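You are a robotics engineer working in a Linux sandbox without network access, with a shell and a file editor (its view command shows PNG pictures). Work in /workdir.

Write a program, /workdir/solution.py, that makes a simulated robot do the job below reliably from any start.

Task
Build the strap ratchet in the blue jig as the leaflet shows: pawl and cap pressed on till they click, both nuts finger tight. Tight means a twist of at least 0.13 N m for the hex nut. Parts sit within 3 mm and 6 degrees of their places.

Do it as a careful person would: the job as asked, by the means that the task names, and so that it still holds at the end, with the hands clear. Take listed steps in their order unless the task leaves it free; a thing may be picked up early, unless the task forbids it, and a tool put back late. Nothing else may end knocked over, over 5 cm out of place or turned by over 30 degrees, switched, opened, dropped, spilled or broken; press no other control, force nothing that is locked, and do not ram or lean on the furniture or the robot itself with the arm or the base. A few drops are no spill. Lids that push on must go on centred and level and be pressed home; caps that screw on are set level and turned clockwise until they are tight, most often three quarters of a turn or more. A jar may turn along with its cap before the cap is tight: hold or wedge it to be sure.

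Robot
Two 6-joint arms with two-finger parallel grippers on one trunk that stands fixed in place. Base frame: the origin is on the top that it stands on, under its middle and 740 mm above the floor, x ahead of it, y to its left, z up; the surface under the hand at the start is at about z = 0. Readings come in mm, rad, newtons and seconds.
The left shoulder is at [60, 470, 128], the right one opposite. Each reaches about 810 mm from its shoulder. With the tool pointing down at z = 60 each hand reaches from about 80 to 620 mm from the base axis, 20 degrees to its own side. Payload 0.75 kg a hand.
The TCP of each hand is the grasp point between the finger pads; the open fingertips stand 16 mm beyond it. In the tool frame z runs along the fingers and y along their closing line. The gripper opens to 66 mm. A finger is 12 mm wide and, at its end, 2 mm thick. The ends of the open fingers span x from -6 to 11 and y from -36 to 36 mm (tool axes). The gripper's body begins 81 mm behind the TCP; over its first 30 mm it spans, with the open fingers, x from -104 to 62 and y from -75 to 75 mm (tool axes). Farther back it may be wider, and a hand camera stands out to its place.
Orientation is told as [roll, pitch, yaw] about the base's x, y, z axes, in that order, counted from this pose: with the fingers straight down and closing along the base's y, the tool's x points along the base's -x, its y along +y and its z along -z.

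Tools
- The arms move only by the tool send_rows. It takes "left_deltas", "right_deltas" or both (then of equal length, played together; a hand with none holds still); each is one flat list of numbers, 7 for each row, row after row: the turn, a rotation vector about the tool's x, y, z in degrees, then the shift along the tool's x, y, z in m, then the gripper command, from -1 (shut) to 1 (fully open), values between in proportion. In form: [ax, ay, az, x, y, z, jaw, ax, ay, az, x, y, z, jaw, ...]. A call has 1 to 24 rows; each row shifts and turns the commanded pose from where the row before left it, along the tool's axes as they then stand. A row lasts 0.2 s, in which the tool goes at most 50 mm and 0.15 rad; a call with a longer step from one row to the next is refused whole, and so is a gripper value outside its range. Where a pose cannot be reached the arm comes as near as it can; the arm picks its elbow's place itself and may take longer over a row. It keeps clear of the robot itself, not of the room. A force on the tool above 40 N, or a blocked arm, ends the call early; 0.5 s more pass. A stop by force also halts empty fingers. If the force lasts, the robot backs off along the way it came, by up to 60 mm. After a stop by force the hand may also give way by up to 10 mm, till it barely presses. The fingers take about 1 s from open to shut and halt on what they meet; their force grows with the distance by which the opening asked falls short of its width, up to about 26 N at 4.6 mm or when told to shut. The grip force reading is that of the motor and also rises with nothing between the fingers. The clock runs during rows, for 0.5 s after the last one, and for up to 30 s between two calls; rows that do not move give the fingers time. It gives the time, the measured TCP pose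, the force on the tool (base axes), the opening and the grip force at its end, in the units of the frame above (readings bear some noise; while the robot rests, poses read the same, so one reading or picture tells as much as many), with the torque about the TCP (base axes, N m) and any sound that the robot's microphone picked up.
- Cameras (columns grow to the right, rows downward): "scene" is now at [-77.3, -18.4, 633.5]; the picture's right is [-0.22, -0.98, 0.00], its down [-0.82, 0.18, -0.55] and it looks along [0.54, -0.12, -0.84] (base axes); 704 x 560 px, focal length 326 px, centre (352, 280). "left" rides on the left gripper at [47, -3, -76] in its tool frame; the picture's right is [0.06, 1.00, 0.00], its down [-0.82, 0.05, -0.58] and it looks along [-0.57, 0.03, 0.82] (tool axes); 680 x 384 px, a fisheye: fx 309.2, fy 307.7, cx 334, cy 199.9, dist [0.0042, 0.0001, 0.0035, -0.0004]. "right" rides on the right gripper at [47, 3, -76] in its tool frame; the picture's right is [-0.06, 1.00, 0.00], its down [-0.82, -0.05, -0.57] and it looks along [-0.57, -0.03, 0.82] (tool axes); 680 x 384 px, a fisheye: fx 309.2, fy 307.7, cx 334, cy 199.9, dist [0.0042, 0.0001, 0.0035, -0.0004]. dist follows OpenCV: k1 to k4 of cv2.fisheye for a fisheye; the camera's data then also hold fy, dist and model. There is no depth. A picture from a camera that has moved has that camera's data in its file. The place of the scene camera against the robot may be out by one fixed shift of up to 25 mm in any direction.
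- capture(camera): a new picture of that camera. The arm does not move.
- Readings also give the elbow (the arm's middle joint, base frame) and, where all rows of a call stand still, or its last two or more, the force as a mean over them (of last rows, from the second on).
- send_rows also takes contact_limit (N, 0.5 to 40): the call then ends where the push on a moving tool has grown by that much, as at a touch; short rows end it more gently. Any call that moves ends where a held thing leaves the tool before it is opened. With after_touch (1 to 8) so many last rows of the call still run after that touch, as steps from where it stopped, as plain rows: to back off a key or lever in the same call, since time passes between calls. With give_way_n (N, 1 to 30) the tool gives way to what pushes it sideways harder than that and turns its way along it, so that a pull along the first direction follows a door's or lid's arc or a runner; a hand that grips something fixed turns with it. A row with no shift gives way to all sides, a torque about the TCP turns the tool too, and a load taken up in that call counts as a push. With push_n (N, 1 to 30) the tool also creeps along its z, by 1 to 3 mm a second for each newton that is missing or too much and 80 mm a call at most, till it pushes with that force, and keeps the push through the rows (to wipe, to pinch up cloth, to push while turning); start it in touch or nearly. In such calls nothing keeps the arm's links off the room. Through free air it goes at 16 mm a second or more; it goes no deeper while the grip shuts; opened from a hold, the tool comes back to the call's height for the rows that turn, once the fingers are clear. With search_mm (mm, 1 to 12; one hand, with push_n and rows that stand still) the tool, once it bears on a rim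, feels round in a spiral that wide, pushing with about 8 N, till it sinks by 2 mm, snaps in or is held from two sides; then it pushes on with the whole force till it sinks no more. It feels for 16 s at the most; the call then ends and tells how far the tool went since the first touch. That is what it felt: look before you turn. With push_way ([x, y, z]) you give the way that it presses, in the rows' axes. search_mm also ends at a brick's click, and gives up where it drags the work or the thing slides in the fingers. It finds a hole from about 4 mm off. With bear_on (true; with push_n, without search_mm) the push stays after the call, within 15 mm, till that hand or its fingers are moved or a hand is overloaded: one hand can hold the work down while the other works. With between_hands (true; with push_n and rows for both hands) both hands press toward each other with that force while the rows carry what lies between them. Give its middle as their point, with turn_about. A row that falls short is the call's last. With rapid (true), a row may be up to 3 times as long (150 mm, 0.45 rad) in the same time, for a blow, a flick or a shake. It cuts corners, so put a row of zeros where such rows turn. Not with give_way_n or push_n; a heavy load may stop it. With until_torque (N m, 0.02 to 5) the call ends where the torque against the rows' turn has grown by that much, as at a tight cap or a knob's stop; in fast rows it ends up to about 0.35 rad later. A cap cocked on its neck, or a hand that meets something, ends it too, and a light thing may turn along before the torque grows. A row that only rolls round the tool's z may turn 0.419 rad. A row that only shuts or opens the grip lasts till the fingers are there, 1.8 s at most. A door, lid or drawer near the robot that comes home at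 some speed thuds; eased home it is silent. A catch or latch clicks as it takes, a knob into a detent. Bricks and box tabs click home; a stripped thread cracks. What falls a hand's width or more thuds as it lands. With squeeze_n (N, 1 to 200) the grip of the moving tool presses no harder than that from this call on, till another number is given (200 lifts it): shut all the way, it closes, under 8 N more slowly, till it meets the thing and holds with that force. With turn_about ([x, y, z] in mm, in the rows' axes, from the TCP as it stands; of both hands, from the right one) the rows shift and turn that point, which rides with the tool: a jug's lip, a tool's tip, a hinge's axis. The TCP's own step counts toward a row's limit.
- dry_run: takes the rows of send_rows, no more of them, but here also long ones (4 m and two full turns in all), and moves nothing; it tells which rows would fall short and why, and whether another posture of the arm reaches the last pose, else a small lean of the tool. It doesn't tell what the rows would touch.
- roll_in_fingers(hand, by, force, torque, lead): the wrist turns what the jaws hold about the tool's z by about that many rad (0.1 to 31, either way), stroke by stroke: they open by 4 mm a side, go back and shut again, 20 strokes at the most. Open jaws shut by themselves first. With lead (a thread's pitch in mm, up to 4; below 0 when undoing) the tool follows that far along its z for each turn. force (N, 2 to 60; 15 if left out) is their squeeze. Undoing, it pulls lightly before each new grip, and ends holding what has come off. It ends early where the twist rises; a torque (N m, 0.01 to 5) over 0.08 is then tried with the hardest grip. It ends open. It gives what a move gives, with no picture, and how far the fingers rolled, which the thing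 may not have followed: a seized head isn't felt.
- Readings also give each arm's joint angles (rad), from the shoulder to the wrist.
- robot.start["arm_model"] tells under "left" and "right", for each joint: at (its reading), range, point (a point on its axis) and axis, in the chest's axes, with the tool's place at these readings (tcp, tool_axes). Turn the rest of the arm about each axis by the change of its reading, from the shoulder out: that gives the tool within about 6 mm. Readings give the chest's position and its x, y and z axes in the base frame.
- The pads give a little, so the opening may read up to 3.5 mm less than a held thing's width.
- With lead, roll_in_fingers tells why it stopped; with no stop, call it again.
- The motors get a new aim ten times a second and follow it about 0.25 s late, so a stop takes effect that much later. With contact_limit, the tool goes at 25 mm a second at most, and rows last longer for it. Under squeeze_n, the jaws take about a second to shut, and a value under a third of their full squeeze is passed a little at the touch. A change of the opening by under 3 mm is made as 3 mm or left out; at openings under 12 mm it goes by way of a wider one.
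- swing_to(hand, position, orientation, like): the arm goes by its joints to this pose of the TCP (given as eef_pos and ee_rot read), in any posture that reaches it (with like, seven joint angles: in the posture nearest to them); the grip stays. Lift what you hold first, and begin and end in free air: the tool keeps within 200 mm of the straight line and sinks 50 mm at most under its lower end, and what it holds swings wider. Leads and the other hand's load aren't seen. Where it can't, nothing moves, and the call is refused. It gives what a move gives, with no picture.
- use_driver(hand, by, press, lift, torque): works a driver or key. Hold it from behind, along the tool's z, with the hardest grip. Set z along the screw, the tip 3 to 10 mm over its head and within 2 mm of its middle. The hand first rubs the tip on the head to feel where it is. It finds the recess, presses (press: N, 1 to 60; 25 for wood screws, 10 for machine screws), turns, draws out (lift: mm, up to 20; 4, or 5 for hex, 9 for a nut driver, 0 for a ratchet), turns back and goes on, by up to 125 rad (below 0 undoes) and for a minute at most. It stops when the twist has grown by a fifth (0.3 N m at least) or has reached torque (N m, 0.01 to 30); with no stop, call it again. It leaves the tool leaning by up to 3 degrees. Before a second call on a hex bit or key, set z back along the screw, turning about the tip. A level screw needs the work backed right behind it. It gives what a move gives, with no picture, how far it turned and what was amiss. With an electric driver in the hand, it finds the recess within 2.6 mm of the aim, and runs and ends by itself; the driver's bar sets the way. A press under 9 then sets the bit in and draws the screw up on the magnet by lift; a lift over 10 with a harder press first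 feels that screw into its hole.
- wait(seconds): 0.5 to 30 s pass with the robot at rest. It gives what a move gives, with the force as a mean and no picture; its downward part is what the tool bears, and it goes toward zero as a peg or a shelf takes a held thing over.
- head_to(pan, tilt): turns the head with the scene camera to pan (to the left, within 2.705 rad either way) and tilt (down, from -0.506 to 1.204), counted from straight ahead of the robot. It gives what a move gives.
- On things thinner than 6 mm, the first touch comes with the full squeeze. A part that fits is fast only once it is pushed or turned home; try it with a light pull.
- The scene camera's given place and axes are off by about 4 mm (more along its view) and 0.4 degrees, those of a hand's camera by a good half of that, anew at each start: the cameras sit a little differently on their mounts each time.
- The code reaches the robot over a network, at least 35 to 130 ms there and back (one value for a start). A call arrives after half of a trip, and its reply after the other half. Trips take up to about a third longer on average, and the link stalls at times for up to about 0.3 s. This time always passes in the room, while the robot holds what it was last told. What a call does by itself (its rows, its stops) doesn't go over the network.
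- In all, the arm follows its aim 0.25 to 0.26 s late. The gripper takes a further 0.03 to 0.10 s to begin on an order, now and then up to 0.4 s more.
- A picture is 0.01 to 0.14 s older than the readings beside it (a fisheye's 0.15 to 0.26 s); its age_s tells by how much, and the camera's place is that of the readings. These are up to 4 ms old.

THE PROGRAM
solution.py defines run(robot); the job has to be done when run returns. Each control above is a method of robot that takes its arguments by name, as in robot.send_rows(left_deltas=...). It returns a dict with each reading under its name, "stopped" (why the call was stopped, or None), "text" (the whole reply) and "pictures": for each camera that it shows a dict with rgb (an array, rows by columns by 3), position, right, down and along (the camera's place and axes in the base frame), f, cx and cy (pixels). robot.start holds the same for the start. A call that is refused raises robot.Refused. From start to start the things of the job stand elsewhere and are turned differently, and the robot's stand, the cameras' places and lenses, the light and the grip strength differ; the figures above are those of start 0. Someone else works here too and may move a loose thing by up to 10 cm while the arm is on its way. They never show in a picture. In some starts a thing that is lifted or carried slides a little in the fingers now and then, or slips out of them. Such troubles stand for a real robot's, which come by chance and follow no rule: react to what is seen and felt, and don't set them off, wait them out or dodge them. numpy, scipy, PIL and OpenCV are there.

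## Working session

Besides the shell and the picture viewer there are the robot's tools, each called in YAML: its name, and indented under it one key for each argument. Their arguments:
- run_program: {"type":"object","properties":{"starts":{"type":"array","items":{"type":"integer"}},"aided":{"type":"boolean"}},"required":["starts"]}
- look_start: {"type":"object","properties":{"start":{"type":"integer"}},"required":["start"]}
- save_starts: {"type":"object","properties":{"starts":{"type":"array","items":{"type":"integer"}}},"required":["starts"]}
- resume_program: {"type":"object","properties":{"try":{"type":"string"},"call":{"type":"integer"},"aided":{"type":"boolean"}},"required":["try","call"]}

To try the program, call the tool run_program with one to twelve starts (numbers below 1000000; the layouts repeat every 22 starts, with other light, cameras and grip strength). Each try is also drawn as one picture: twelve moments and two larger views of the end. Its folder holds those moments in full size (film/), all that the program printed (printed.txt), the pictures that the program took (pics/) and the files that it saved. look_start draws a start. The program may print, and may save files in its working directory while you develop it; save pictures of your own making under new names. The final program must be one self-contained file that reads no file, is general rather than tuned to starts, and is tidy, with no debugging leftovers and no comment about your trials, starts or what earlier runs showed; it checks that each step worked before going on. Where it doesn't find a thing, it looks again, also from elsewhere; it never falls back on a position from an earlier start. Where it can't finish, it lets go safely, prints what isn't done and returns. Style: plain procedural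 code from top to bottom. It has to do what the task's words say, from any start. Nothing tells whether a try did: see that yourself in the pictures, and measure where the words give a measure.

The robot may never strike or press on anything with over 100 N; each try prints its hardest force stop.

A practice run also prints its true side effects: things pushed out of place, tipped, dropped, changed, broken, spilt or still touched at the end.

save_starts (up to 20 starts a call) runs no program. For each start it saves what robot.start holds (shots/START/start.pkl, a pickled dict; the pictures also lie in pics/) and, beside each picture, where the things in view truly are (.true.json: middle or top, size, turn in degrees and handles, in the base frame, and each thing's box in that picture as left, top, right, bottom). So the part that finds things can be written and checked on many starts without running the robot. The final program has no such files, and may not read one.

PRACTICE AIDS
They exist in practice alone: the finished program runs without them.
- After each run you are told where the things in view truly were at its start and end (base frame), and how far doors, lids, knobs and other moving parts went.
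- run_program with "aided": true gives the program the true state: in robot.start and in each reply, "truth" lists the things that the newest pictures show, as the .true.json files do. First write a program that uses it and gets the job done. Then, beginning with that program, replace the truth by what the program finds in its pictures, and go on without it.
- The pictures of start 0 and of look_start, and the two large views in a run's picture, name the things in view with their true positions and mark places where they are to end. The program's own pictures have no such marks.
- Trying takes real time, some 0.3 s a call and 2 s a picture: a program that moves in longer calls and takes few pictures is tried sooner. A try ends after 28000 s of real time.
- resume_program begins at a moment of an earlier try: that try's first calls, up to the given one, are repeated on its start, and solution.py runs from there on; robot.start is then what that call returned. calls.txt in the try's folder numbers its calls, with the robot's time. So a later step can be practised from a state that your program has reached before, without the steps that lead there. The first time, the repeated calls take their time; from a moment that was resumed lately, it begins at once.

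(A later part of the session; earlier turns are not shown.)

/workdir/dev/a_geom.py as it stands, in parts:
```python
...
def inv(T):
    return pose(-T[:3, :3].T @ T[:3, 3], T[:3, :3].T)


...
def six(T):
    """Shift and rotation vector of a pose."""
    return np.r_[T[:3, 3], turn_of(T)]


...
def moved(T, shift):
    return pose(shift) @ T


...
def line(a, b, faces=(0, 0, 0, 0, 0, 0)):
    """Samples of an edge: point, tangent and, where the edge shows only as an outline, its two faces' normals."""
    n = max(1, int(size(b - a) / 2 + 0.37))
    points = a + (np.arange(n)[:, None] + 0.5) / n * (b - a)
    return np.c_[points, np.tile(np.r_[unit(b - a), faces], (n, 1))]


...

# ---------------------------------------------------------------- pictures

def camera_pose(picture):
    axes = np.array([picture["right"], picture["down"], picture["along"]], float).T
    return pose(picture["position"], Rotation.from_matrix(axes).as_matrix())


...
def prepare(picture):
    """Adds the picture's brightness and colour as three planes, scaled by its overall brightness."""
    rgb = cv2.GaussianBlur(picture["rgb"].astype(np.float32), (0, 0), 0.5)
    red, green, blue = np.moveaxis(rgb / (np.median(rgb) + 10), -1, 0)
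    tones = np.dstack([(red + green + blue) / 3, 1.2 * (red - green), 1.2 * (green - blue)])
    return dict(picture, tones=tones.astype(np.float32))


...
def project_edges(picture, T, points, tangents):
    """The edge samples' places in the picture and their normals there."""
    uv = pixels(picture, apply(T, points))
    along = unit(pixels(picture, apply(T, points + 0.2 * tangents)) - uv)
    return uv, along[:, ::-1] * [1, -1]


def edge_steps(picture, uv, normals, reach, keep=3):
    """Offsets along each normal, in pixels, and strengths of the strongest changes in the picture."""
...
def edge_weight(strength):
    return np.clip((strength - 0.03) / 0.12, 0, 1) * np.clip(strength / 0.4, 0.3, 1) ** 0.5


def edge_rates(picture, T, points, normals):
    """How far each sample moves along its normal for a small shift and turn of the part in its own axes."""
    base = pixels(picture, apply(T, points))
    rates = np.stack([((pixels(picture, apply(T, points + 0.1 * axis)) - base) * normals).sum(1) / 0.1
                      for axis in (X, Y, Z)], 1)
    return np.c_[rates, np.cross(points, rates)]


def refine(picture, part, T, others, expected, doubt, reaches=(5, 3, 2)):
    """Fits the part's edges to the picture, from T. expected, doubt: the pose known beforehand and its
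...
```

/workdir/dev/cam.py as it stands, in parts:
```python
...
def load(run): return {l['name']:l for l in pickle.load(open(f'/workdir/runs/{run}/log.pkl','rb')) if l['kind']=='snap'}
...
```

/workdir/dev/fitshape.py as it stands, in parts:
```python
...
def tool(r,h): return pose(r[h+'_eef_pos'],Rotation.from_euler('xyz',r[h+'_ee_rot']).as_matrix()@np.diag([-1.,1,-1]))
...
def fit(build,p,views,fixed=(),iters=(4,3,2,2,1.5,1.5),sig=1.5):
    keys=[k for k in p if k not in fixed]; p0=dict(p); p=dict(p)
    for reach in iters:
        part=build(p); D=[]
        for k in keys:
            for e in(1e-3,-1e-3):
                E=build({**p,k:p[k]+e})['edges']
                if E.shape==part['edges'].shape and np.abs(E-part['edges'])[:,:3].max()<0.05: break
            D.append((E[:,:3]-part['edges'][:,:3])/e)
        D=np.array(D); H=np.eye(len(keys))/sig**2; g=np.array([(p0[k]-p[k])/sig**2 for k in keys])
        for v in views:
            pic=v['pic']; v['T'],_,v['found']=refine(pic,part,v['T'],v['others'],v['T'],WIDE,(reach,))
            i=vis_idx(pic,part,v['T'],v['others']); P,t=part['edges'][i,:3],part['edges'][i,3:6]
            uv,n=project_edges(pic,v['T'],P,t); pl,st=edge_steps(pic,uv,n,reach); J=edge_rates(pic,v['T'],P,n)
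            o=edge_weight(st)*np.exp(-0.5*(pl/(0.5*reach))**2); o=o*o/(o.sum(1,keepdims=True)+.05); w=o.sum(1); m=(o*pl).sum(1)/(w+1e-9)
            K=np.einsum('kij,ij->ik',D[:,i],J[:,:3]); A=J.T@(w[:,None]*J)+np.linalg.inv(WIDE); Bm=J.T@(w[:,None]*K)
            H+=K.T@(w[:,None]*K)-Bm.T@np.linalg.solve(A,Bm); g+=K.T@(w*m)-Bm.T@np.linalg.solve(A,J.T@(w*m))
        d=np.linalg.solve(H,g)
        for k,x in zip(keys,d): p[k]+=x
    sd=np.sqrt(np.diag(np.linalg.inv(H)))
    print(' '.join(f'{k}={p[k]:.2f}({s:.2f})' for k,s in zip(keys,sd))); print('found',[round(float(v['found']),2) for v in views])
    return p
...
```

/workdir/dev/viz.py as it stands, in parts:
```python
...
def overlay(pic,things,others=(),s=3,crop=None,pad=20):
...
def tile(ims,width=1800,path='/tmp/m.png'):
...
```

View /tmp/m.png

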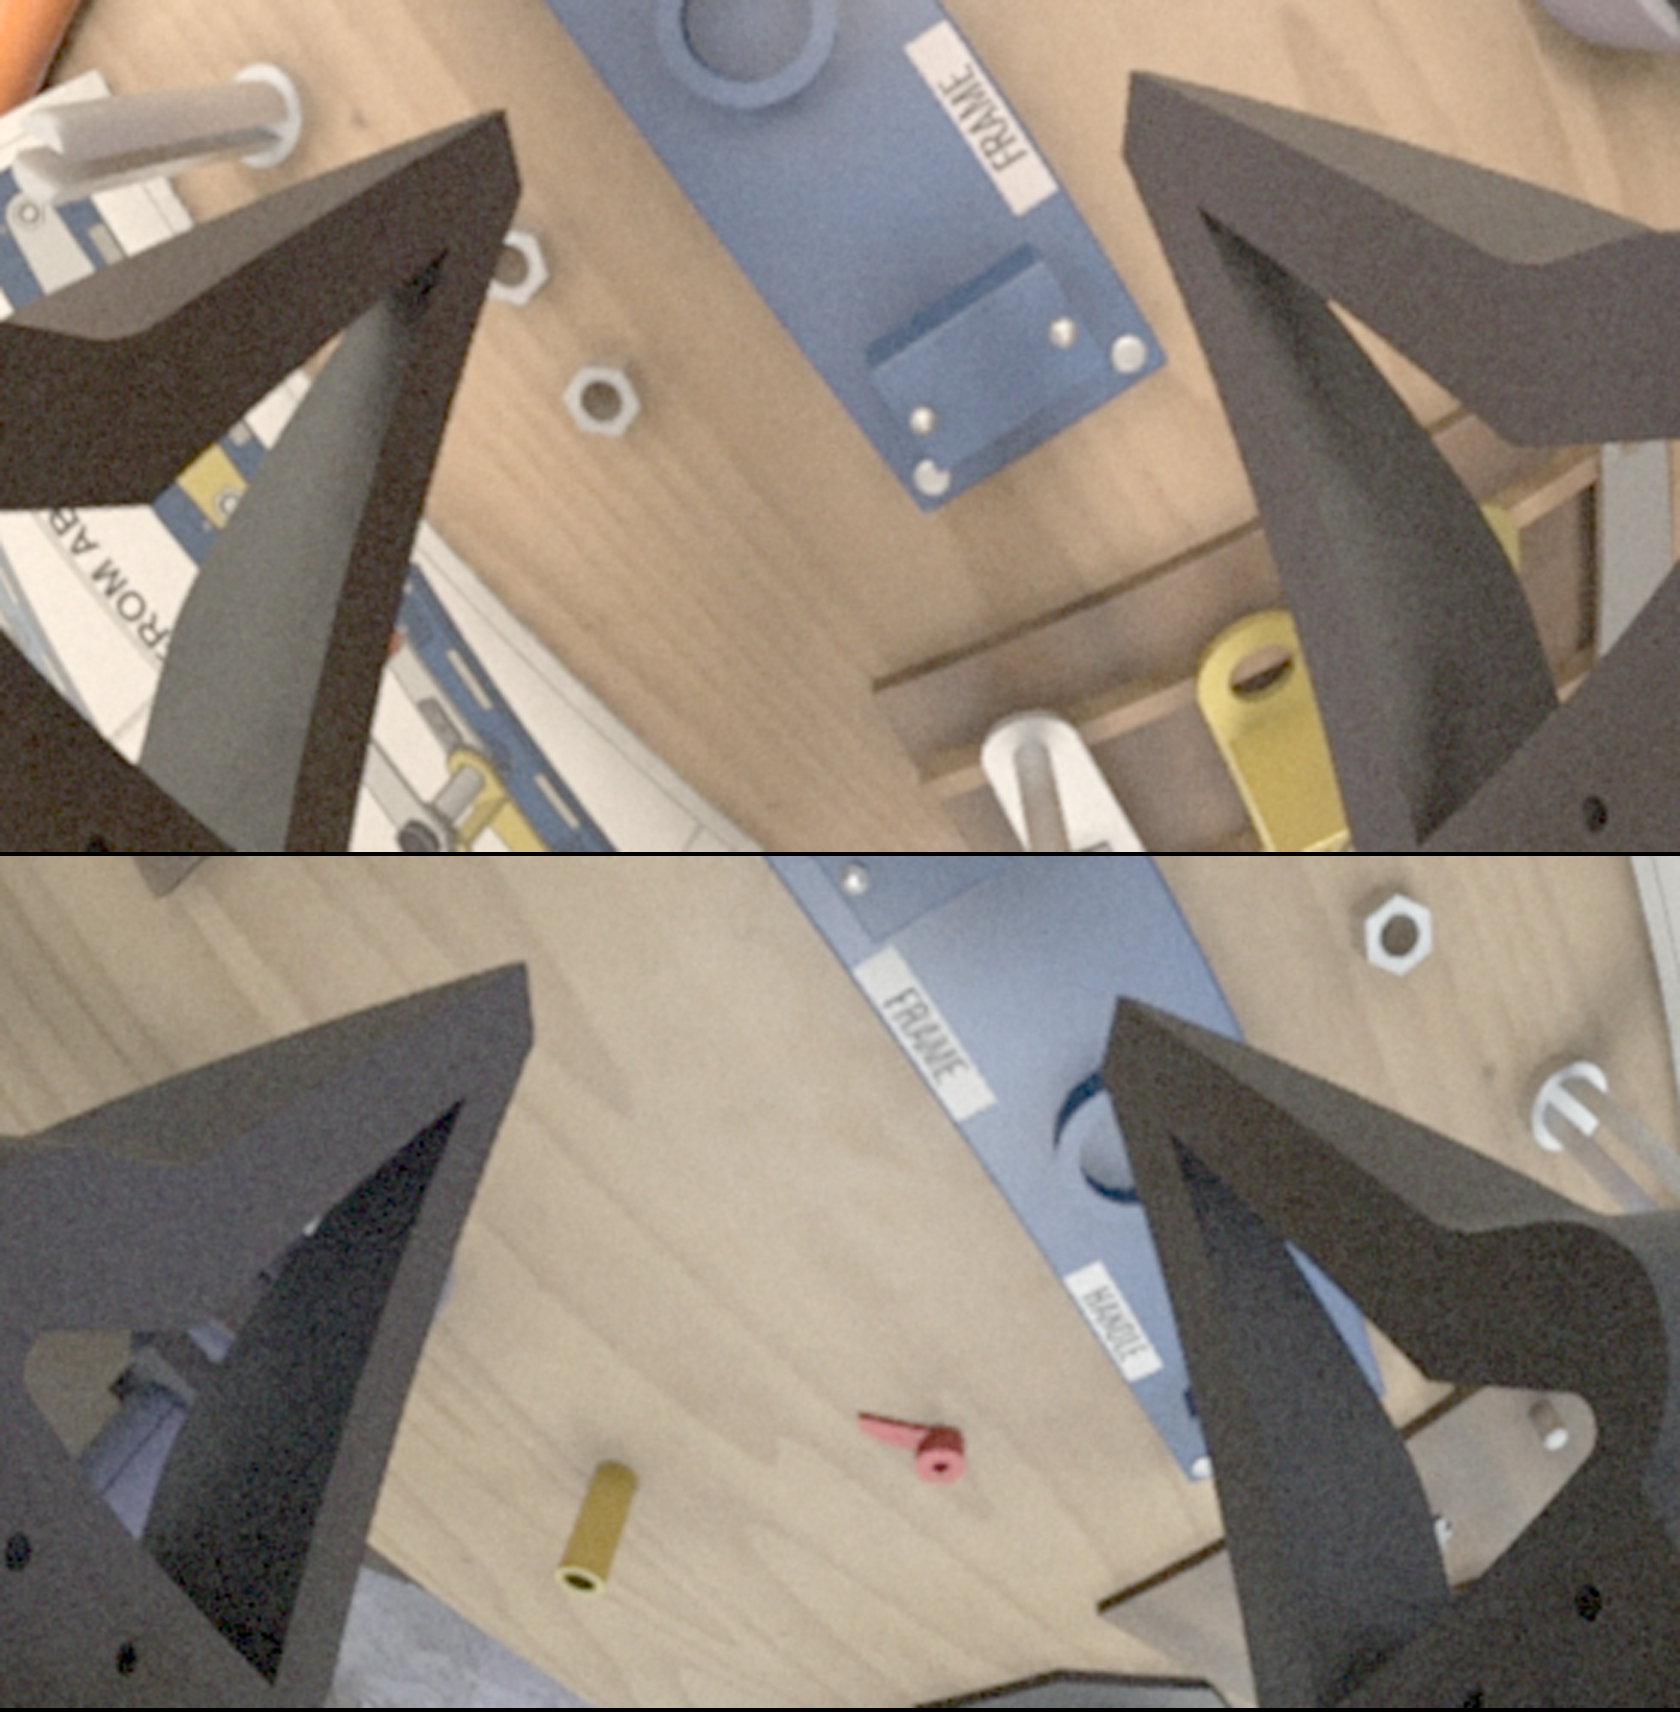

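```bash
cd /workdir/dev && cat > h3.py <<'E'
from fitshape import *
import pickle
np.set_printoptions(precision=2,suppress=True,linewidth=200)
def fing(p,w=66):
    E=[]
    for s in(1,-1):
        P=np.array([(p['ax'],p['ay'],-5),(p['bx'],0,p['bz']),(p['cx'],0,p['cz']),(p['dx'],p['dy'],-25)])*[1,s,1]+[0,s*w/2,0]
        E+=[line(P[0],P[1]),line(P[1],P[2]),line(P[2],P[3])]
    return dict(solids=[],edges=np.vstack(E),corners=P)
p=dict(ax=-14.7,ay=3,bx=-4,bz=18.8,cx=5.3,cz=18.5,dx=10,dy=4.3)
V=[]
for s in range(40):
    r=pickle.load(open(f'../shots/{s}/start.pkl','rb'))
    for h in('left','right'):
        pic=prepare(r['pictures'][h]); T=inv(camera_pose(pic))@tool(r,h); V.append(dict(pic=pic,T0=T,T=T,h=h,w=r[h+'_width']))
print([v['w'] for v in V[:10]]); print([six(inv(v['T0'])) for v in V[:6]])
D=np.diag([3,3,4,.004,.004,.004])**2
for v in V:
    part=fing(p); best=None
    for d in np.stack(np.meshgrid([-3,0,3],[-3,0,3],[-5,0,5]),-1).reshape(-1,3):
        T,_,f=refine(v['pic'],part,moved(v['T0'],d),[],v['T0'],D,(8,5,3))
        if best is None or f>best[0]: best=(f,T)
    v['f'],v['T']=best
keys=list(p)
for it in range(5):
    part=fing(p); dE=np.array([(fing({**p,k:p[k]+1e-4})['edges'][:,:3]-part['edges'][:,:3])/1e-4 for k in keys])
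    H=np.eye(len(keys))/4; g=np.zeros(len(keys))
    for v in V:
        v['T'],_,v['f']=refine(v['pic'],part,v['T'],[],v['T0'],D,(4,3,2))
        P,t=part['edges'][:,:3],part['edges'][:,3:6]; uv,n=project_edges(v['pic'],v['T'],P,t); pl,st=edge_steps(v['pic'],uv,n,4); J=edge_rates(v['pic'],v['T'],P,n)
        o=edge_weight(st)*np.exp(-0.5*(pl/2)**2); o=o*o/(o.sum(1,keepdims=True)+.05); w=o.sum(1); m=(o*pl).sum(1)/(w+1e-9)
        K=np.einsum('kij,ij->ik',dE,J[:,:3]); F=np.linalg.inv(D); A=J.T@(w[:,None]*J)+F; B=J.T@(w[:,None]*K); off=six(inv(v['T0'])@v['T'])
        H+=K.T@(w[:,None]*K)-B.T@np.linalg.solve(A,B); g+=K.T@(w*m)-B.T@np.linalg.solve(A,J.T@(w*m)-F@off)
    d=np.linalg.solve(H,g)
    for k,x in zip(keys,d): p[k]+=x
    print({k:round(float(x),2) for k,x in p.items()},np.mean([v['f'] for v in V]),min(v['f'] for v in V))
for h in('left','right'):
    e=np.array([six(v['T0']@inv(v['T']))*[1,1,1,57,57,57] for v in V if v['h']==h]); print(h,'camera-frame mount error mean',e.mean(0),'sd',e.std(0))
for i in(22*2,22*2+1,34,35): print(V[i]['h'],six(V[i]['T0']@inv(V[i]['T']))*[1,1,1,57,57,57],V[i]['f'])
viz.tile([viz.overlay(v['pic'],[(fing(p),v['T'])]) for v in V[:6]])
E
python3 h3.py
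```

```text
[66.0, 66.0, 66.1, 66.1, 66.0, 66.0, 66.0, 66.0, 66.0, 66.0]
[array([ 47.89,  -2.9 , -77.1 ,  -0.49,  -0.46,   1.46]), array([ 45.38,   2.66, -76.1 ,  -0.47,  -0.5 ,   1.57]), array([ 47.04,  -4.25, -77.18,  -0.49,  -0.46,   1.46]), array([ 46.91,   4.62, -76.1 ,  -0.47,  -0.5 ,   1.57]), array([ 46.62,  -1.69, -76.85,  -0.49,  -0.46,   1.46]), array([ 47.78,   1.62, -75.89,  -0.47,  -0.5 ,   1.58])]
{'ax': -8.69, 'ay': 1.86, 'bx': -1.43, 'bz': 16.63, 'cx': 8.66, 'cz': 16.54, 'dx': 14.03, 'dy': 3.04} 0.47015624999999994 0.3625
{'ax': -7.98, 'ay': 1.91, 'bx': -0.22, 'bz': 15.72, 'cx': 10.79, 'cz': 15.6, 'dx': 16.31, 'dy': 3.57} 0.27449324324324326 0.10810810810810811
{'ax': -8.76, 'ay': 2.61, 'bx': 0.3, 'bz': 15.61, 'cx': 11.96, 'cz': 15.6, 'dx': 18.21, 'dy': 3.31} 0.2671875 0.125
{'ax': -8.07, 'ay': 2.44, 'bx': 0.3, 'bz': 15.82, 'cx': 12.19, 'cz': 15.94, 'dx': 19.02, 'dy': 3.31} 0.33125 0.12162162162162163
{'ax': -7.32, 'ay': 1.97, 'bx': -0.05, 'bz': 15.79, 'cx': 11.88, 'cz': 16.01, 'dx': 19.98, 'dy': 1.56} 0.35345394736842106 0.13157894736842105
left camera-frame mount error mean [-0.03  0.43  0.1  -0.01  0.    0.01] sd [2.   1.44 1.99 0.03 0.01 0.04]
right camera-frame mount error mean [ 0.25 -0.24 -0.17  0.   -0.   -0.01] sd [2.02 1.4  1.93 0.02 0.01 0.05]
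left [-1.05 -1.1   0.05  0.01 -0.    0.01] 0.2236842105263158
right [ 2.32 -0.46  4.08  0.02  0.01  0.07] 0.5131578947368421
left [ 0.54 -1.71 -2.82 -0.03 -0.01  0.02] 0.23684210526315788
right [-0.76  1.97  3.18  0.01  0.    0.02] 0.2236842105263158
```

View /tmp/m.png

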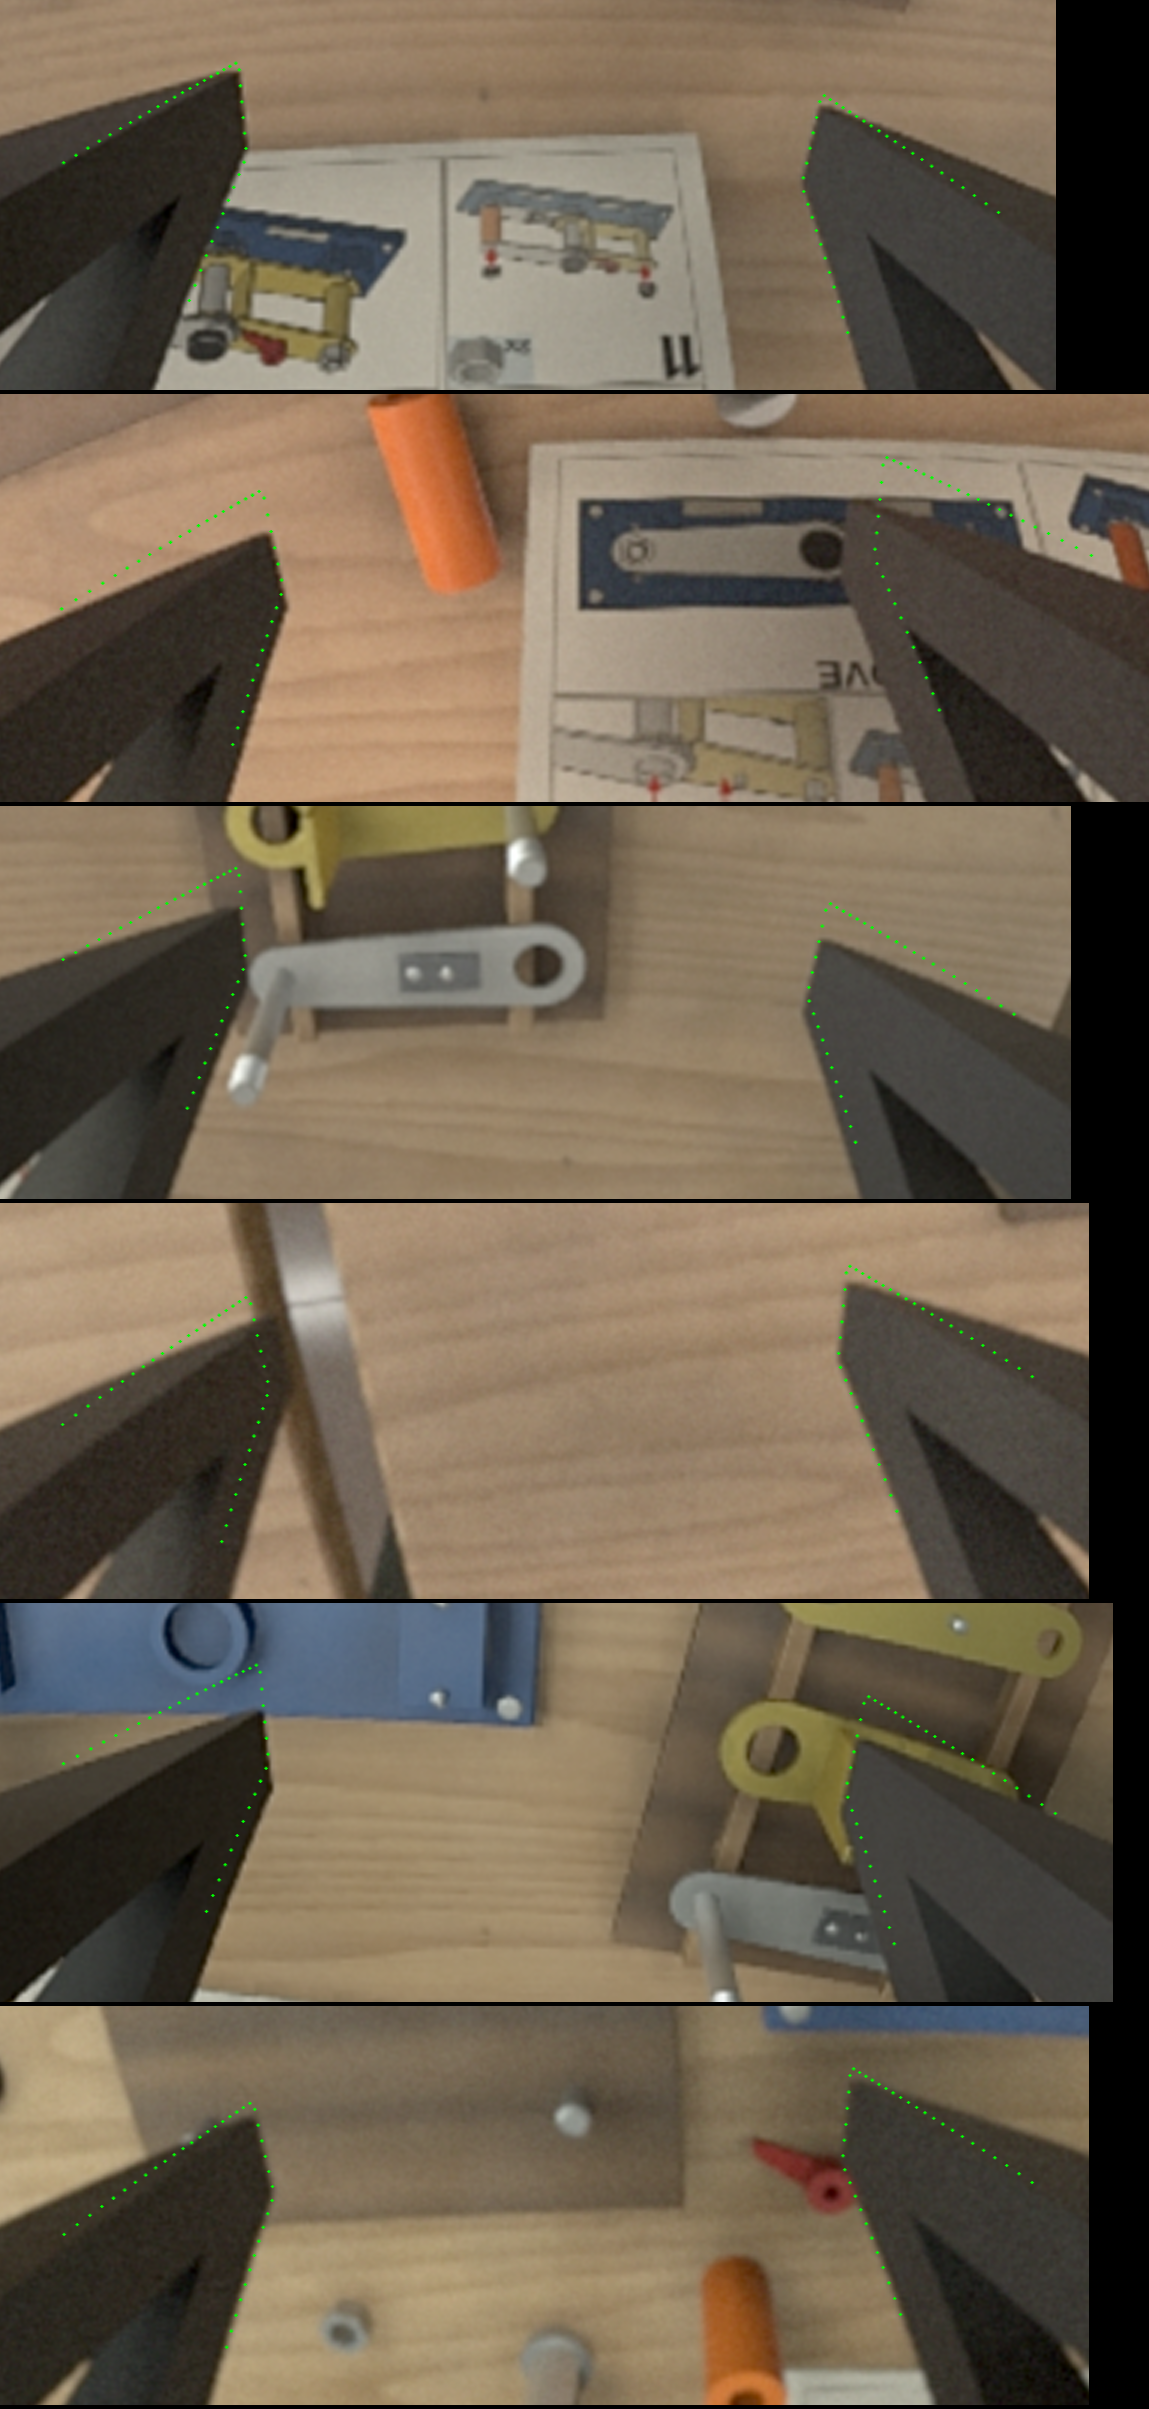

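```bash
cd /workdir/dev && python3 - <<'E'
s=open('h3.py').read()
s=s.replace("P=np.array([(p['ax'],p['ay'],-5),(p['bx'],0,p['bz']),(p['cx'],0,p['cz']),(p['dx'],p['dy'],-25)])","P=np.array([(p['ax'],p['ay'],-5),(p['bx'],0,p['bz']),(p['cx'],0,p['bz']),(p['dx'],p['dy'],-10)])")
s=s.replace("p=dict(ax=-14.7,ay=3,bx=-4,bz=18.8,cx=5.3,cz=18.5,dx=10,dy=4.3)","p=dict(ax=9,ay=14,bx=5.3,bz=18.5,cx=-4,dx=-17,dy=3.8)")
s=s.replace("T=inv(camera_pose(pic))@tool(r,h);","T=inv(camera_pose(pic))@tool(r,h); Tr=T; M=inv(T); M[:3,3]=[47,3 if h=='right' else -3,-76]; T=inv(M);").replace("dict(pic=pic,","dict(Tr=Tr,pic=pic,")
s=s.replace("for i in(22*2","for h in('left','right'):\n    e=np.array([six(v['Tr']@inv(v['T']))*[1,1,1,57,57,57] for v in V if v['h']==h]); print(h,'vs reported',e.mean(0),'sd',e.std(0))\nfor i in(22*2").replace("six(V[i]['T0']@","six(V[i]['Tr']@")
open('h3.py','w').write(s)
E
python3 h3.py
```

```text
[66.0, 66.0, 66.1, 66.1, 66.0, 66.0, 66.0, 66.0, 66.0, 66.0]
[array([ 47.  ,  -3.  , -76.  ,  -0.49,  -0.46,   1.46]), array([ 47.  ,   3.  , -76.  ,  -0.47,  -0.5 ,   1.57]), array([ 47.  ,  -3.  , -76.  ,  -0.49,  -0.46,   1.46]), array([ 47.  ,   3.  , -76.  ,  -0.47,  -0.5 ,   1.57]), array([ 47.  ,  -3.  , -76.  ,  -0.49,  -0.46,   1.46]), array([ 47.  ,   3.  , -76.  ,  -0.47,  -0.5 ,   1.58])]
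{'ax': 12.35, 'ay': 11.08, 'bx': 8.58, 'bz': 16.09, 'cx': -1.69, 'dx': -9.6, 'dy': 1.84} 0.9082142857142858 0.5714285714285714
{'ax': 13.15, 'ay': 9.42, 'bx': 9.08, 'bz': 15.72, 'cx': -1.32, 'dx': -8.93, 'dy': 1.7} 0.7699596774193548 0.0967741935483871
{'ax': 13.25, 'ay': 9.32, 'bx': 9.11, 'bz': 15.69, 'cx': -1.26, 'dx': -8.6, 'dy': 1.57} 0.8629310344827588 0.20689655172413793
{'ax': 13.12, 'ay': 9.85, 'bx': 9.07, 'bz': 15.8, 'cx': -1.26, 'dx': -8.4, 'dy': 1.46} 0.89375 0.25862068965517243
{'ax': 13.15, 'ay': 9.75, 'bx': 9.08, 'bz': 15.81, 'cx': -1.27, 'dx': -8.51, 'dy': 1.51} 0.9164583333333333 0.25
left camera-frame mount error mean [ 0.17  0.22 -0.23 -0.01  0.01 -0.04] sd [1.62 1.71 2.79 0.02 0.03 0.11]
right camera-frame mount error mean [-0.09 -0.23  0.26 -0.02 -0.02  0.1 ] sd [1.54 1.53 2.65 0.02 0.03 0.13]
left vs reported [-0.07 -0.23  0.76 -0.01  0.01 -0.04] sd [1.91 2.09 2.88 0.02 0.03 0.11]
right vs reported [ 0.21 -0.4   0.19 -0.02 -0.02  0.1 ] sd [2.12 1.93 2.55 0.02 0.03 0.13]
left [-1.   -1.98 -0.71 -0.01  0.03 -0.12] 0.9333333333333333
right [ 2.21 -2.89  2.22  0.    0.   -0.01] 0.26666666666666666
left [ 0.73 -3.33 -4.42 -0.01  0.05 -0.19] 1.0
right [-1.43  0.6   4.75 -0.   -0.03  0.02] 1.0
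```

View /tmp/m.png

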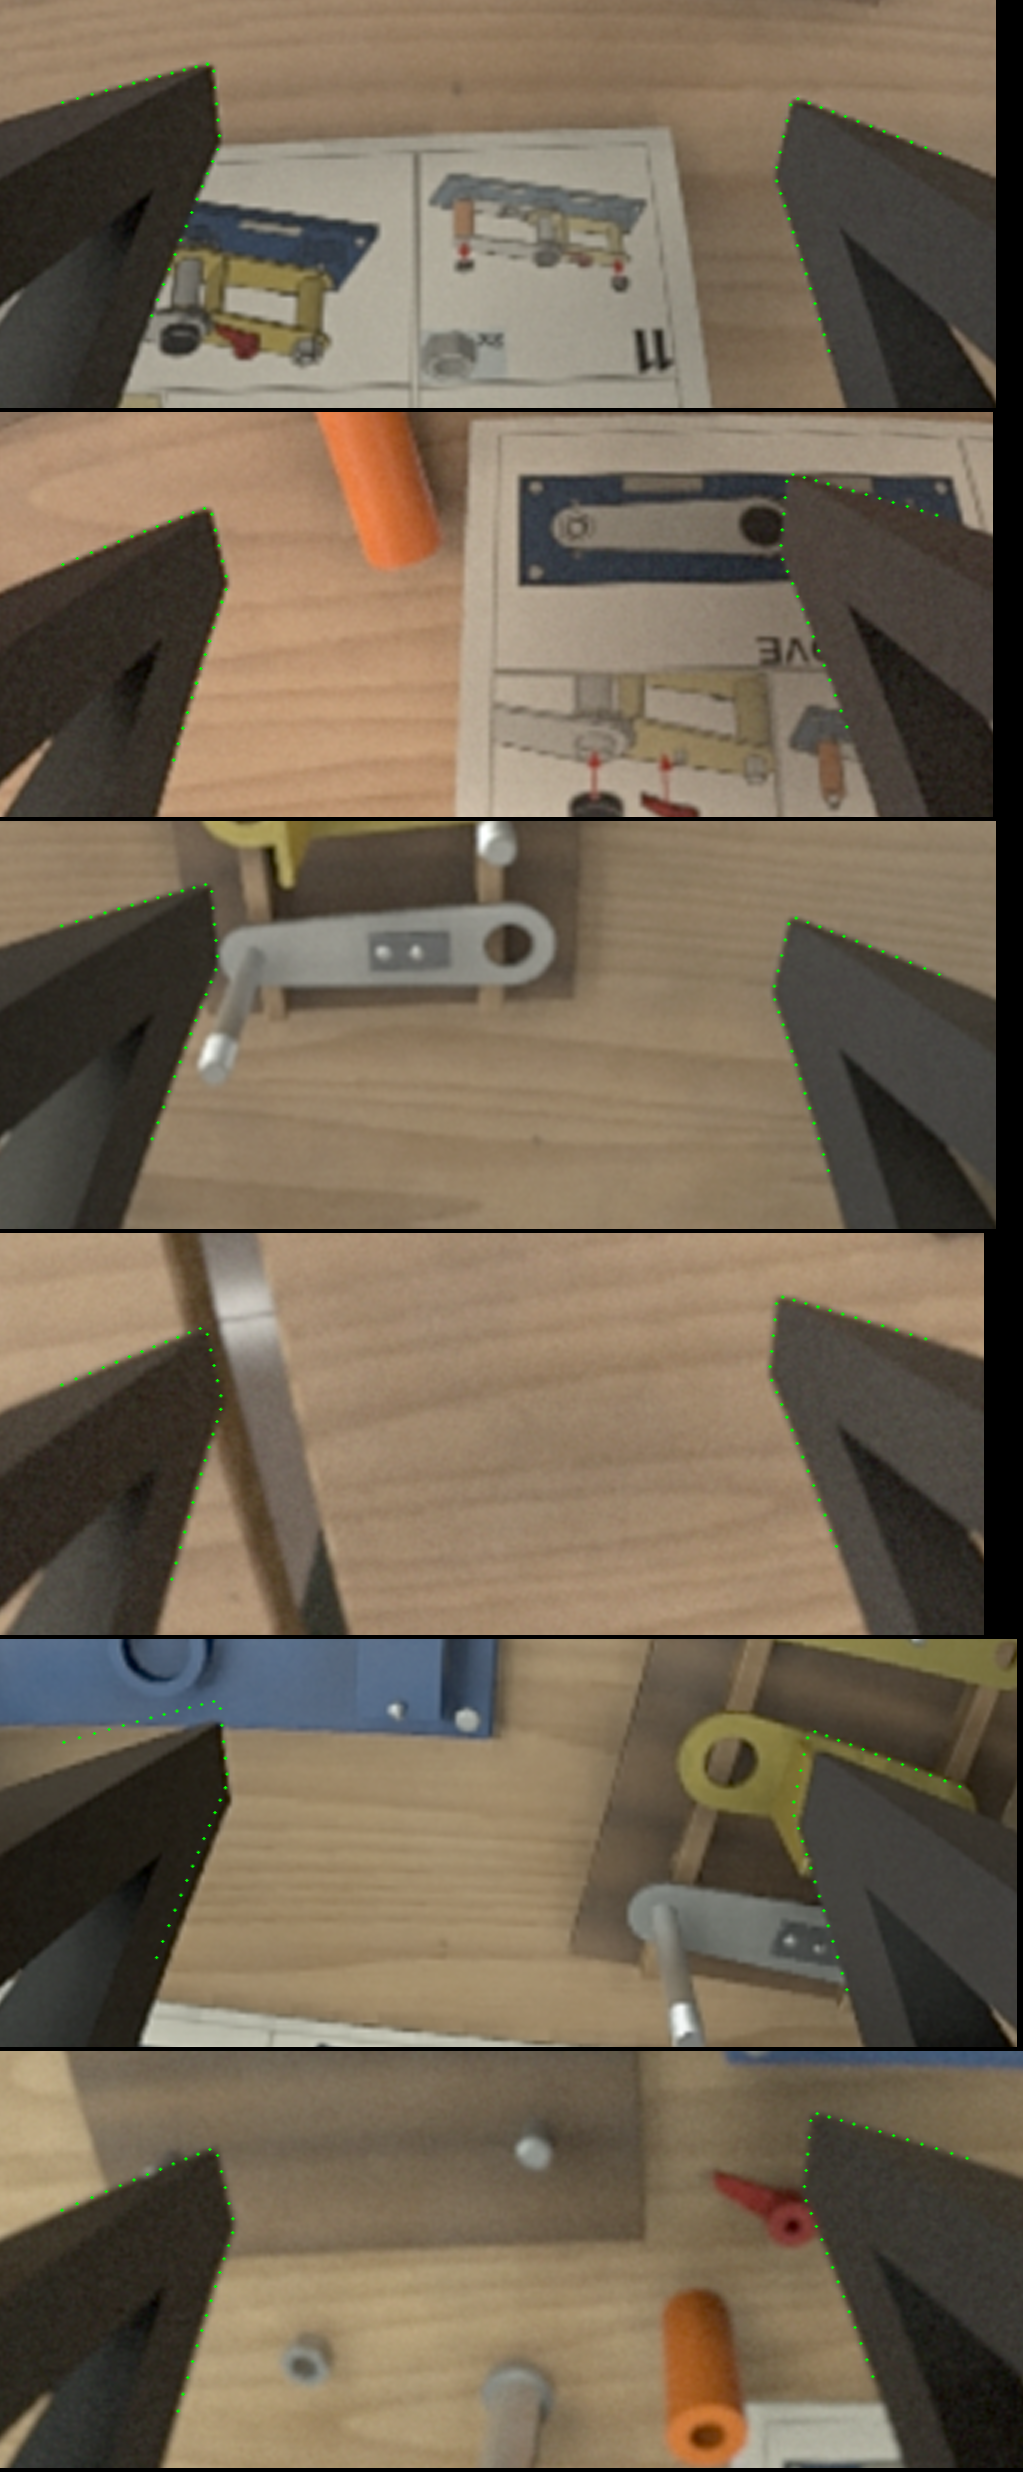

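```bash
cd /workdir
python3 - <<'E'
import pickle,numpy as np,json
for s in range(0,40,5):
    r=pickle.load(open(f'shots/{s}/start.pkl','rb')); print(r['chest position'],r['chest axes'][0],r['arm_model']['left']['point'][1],r['arm_model']['right']['point'][1],r['head pan, tilt'],r['pictures']['scene']['position'],r['pictures']['scene']['f'],r['left_eef_pos'],r['right_eef_pos'])
import cv2
for s in range(22):
    d=pickle.load(open(f'shots/{s}/start.pkl','rb'))
    T=json.load(open(f'shots/{s}/pics/000_scene.true.json'))['things']
    print(s,' '.join('%s(%d,%d%s)'%(t['name'].split()[-1][:5],*t['centre'][:2],'' if not t['tilt'] else ' T%d'%t['tilt'])+('%d'%t['yaw'] if t['name'] in('leaflet','plate rest') else '') for t in T if t['name'].split()[-1] not in('arm','plate','wheel')))
E
cat runs/008_start2/calls.txt | head -5; cat runs/008_start2/printed.txt | tail -5
```

```text
[0.1, 0.0, 128.2] [1.0, -0.0004, 0.0] [60.0, 470.0, 0.0] [60.0, -470.0, 0.0] [-0.218, 0.99] [-77.3 -18.4 633.5] 325.6 [333.9, 118.0, 225.4] [364.0, -205.7, 226.3]
[0.0, 0.1, 128.1] [1.0, -0.0004, 0.0] [60.0, 470.0, 0.0] [60.0, -470.0, 0.0] [0.241, 1.004] [-78.9  19.9 632.4] 314.5 [315.6, 275.3, 331.9] [289.7, -13.8, 224.2]
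[-0.0, -0.1, 127.9] [1.0, -0.0004, 0.0] [60.0, 470.0, 0.0] [60.0, -470.0, 0.0] [-0.04, 0.927] [-70.2  -3.6 639.1] 315.3 [340.6, 97.4, 224.6] [337.6, -247.1, 227.1]
[-0.0, 0.1, 127.9] [1.0, -0.0004, 0.0] [60.0, 470.0, 0.0] [60.0, -470.0, 0.0] [-0.086, 1.114] [-86.6  -6.2 623.7] 285.2 [341.4, 96.2, 224.5] [361.7, -210.5, 226.4]
[-0.0, 0.1, 128.0] [1.0, -0.0004, 0.0] [60.0, 470.0, 0.0] [60.0, -470.0, 0.0] [-0.007, 1.042] [-7.980e+01 -6.000e-01  6.292e+02] 281.5 [312.2, 167.5, 276.3] [335.5, -113.1, 225.6]
[0.2, -0.0, 128.2] [1.0, -0.0004, 0.0] [60.0, 470.0, 0.0] [60.0, -470.0, 0.0] [0.098, 1.005] [-77.    8.1 632.3] 349.2 [333.2, 253.7, 250.8] [350.7, -52.9, 224.1]
[0.1, -0.0, 128.1] [1.0, -0.0004, 0.0] [60.0, 470.0, 0.0] [60.0, -470.0, 0.0] [-0.063, 1.058] [-81.3  -4.9 628. ] 289.4 [284.9, 57.1, 267.9] [410.9, -315.8, 226.6]
[-0.0, 0.1, 128.2] [1.0, -0.0004, 0.0] [60.0, 470.0, 0.0] [60.0, -470.0, 0.0] [-0.11, 0.986] [-75.5  -9.4 633.8] 270.9 [315.8, 274.9, 307.3] [350.1, -53.2, 224.4]
0 spool(380,-170) sleev(12,-147) grip(441,-263 T90) pawl(130,-181) cap(291,-500) nut(343,-43) nut(340,-87) rest(205,193)-99 leafl(519,-18)-88 board(287,-393)
1 spool(71,-81) sleev(454,-74) grip(403,-188) pawl(189,-58) cap(477,-151) nut(196,20) nut(174,109) rest(321,382)-84 board(311,-231)
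2 spool(531,-182) sleev(271,34) grip(498,-108) pawl(447,-86) cap(383,-419) nut(195,-24) nut(513,-270) board(335,-235) rest(358,335)-98 leafl(645,117)-93
3 spool(130,1) sleev(411,1) grip(136,-180) pawl(230,101) cap(195,-39) nut(486,100) nut(295,-395) rest(317,357)-104 board(381,-160) leafl(663,12)-90
4 spool(197,-390) sleev(274,-396) grip(167,-294) pawl(201,-129) cap(492,-112) nut(338,-499) nut(225,-11) rest(319,310)-70 board(366,-324) leafl(642,75)-86
5 spool(167,63) sleev(258,95) grip(484,-65) pawl(100,-131) cap(454,1) nut(243,46) nut(609,-213) board(358,-217) rest(336,387)-67 leafl(652,38)-92
6 spool(456,52) sleev(267,11) grip(446,-81) pawl(71,-59) cap(587,-297) nut(485,-139) nut(518,-378) rest(327,305)-64 leafl(633,-22)-91 board(340,-317)
7 spool(379,-348) sleev(292,-216) grip(541,-184) pawl(266,115) cap(246,18) nut(271,-32) nut(146,-206) board(350,-200) rest(326,349)-96 leafl(617,171)-86
8 spool(249,-157) sleev(220,-86) grip(445,-569 T90) pawl(42,-273) cap(458,-145) nut(472,-73) nut(247,-341 T41) board(385,-431) rest(290,213)-94 leafl(632,-63)-87
9 spool(539,-345) sleev(453,-141) grip(117,-341) pawl(231,-39) cap(226,-467) nut(114,-172) nut(179,74) rest(319,253)-70 board(350,-300) leafl(627,-16)-86
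10 spool(149,-45) sleev(122,-348) grip(367,-191 T90) pawl(346,-517) cap(545,-395) nut(430,-81) nut(135,-136) board(300,-350) rest(255,252)-76 leafl(591,-139)-96
11 spool(96,-335) sleev(474,-124) grip(462,-45) pawl(581,-282) cap(232,-458) nut(89,-131) nut(369,-470) board(350,-300) rest(313,256)-98 leafl(646,54)-96
12 spool(212,-46) sleev(473,-15) grip(535,-407) pawl(502,-132) cap(114,-114) nut(319,-446) nut(464,-78) board(334,-255) rest(361,326)-69 leafl(659,93)-89
13 spool(152,-15) grip(125,-200) pawl(244,4) cap(120,-345) nut(554,-212) nut(466,27) board(364,-219) rest(354,313)-85 leafl(627,72)-89
14 spool(135,-36) sleev(222,158) grip(531,-120) pawl(236,-33) cap(606,-225) nut(206,80) nut(280,-338) board(350,-200) rest(370,374)-85 leafl(666,199)-90
15 spool(60,-293) sleev(396,-33) grip(93,-137) pawl(413,-254 T90) cap(131,-18) nut(271,-239) nut(22,-174) leafl(569,45)-89 rest(256,269)-89 board(302,-394)
16 spool(84,-282) sleev(212,-386) grip(145,-123) pawl(473,-397) cap(433,-158) nut(192,-23) nut(345,-215) board(300,-350) leafl(599,-141)-89 rest(191,249)-68
17 spool(438,-43) sleev(260,35) grip(177,-396) pawl(563,-358) cap(176,-323) nut(265,-264) nut(451,8) rest(296,304)-81 board(350,-300) leafl(630,-64)-90
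18 spool(248,-25) sleev(423,-418) grip(580,-516) pawl(472,-219) cap(222,-234) nut(502,-156) nut(207,-144) rest(248,204)-116 board(333,-410) leafl(656,-145)-93
19 spool(258,-252) sleev(251,29) grip(296,-192) pawl(498,81) cap(196,44) nut(421,-310) nut(66,-75) board(359,-164) rest(355,395)-109 leafl(657,95)-87
20 spool(70,-105) sleev(453,92) grip(525,-154) pawl(469,-27) cap(231,-19) nut(417,-224) nut(589,-262) board(363,-297) rest(349,318)-82 leafl(660,83)-91
21 spool(268,-78) sleev(446,56) grip(630,-300) pawl(187,-244) cap(176,-361) nut(503,-1) nut(249,25) board(350,-200) rest(334,336)-97 leafl(650,189)-87
1 2.4 s send_rows
2 3.2 s send_rows
3 3.9 s send_rows
4 4.7 s send_rows
5 5.5 s send_rows
```

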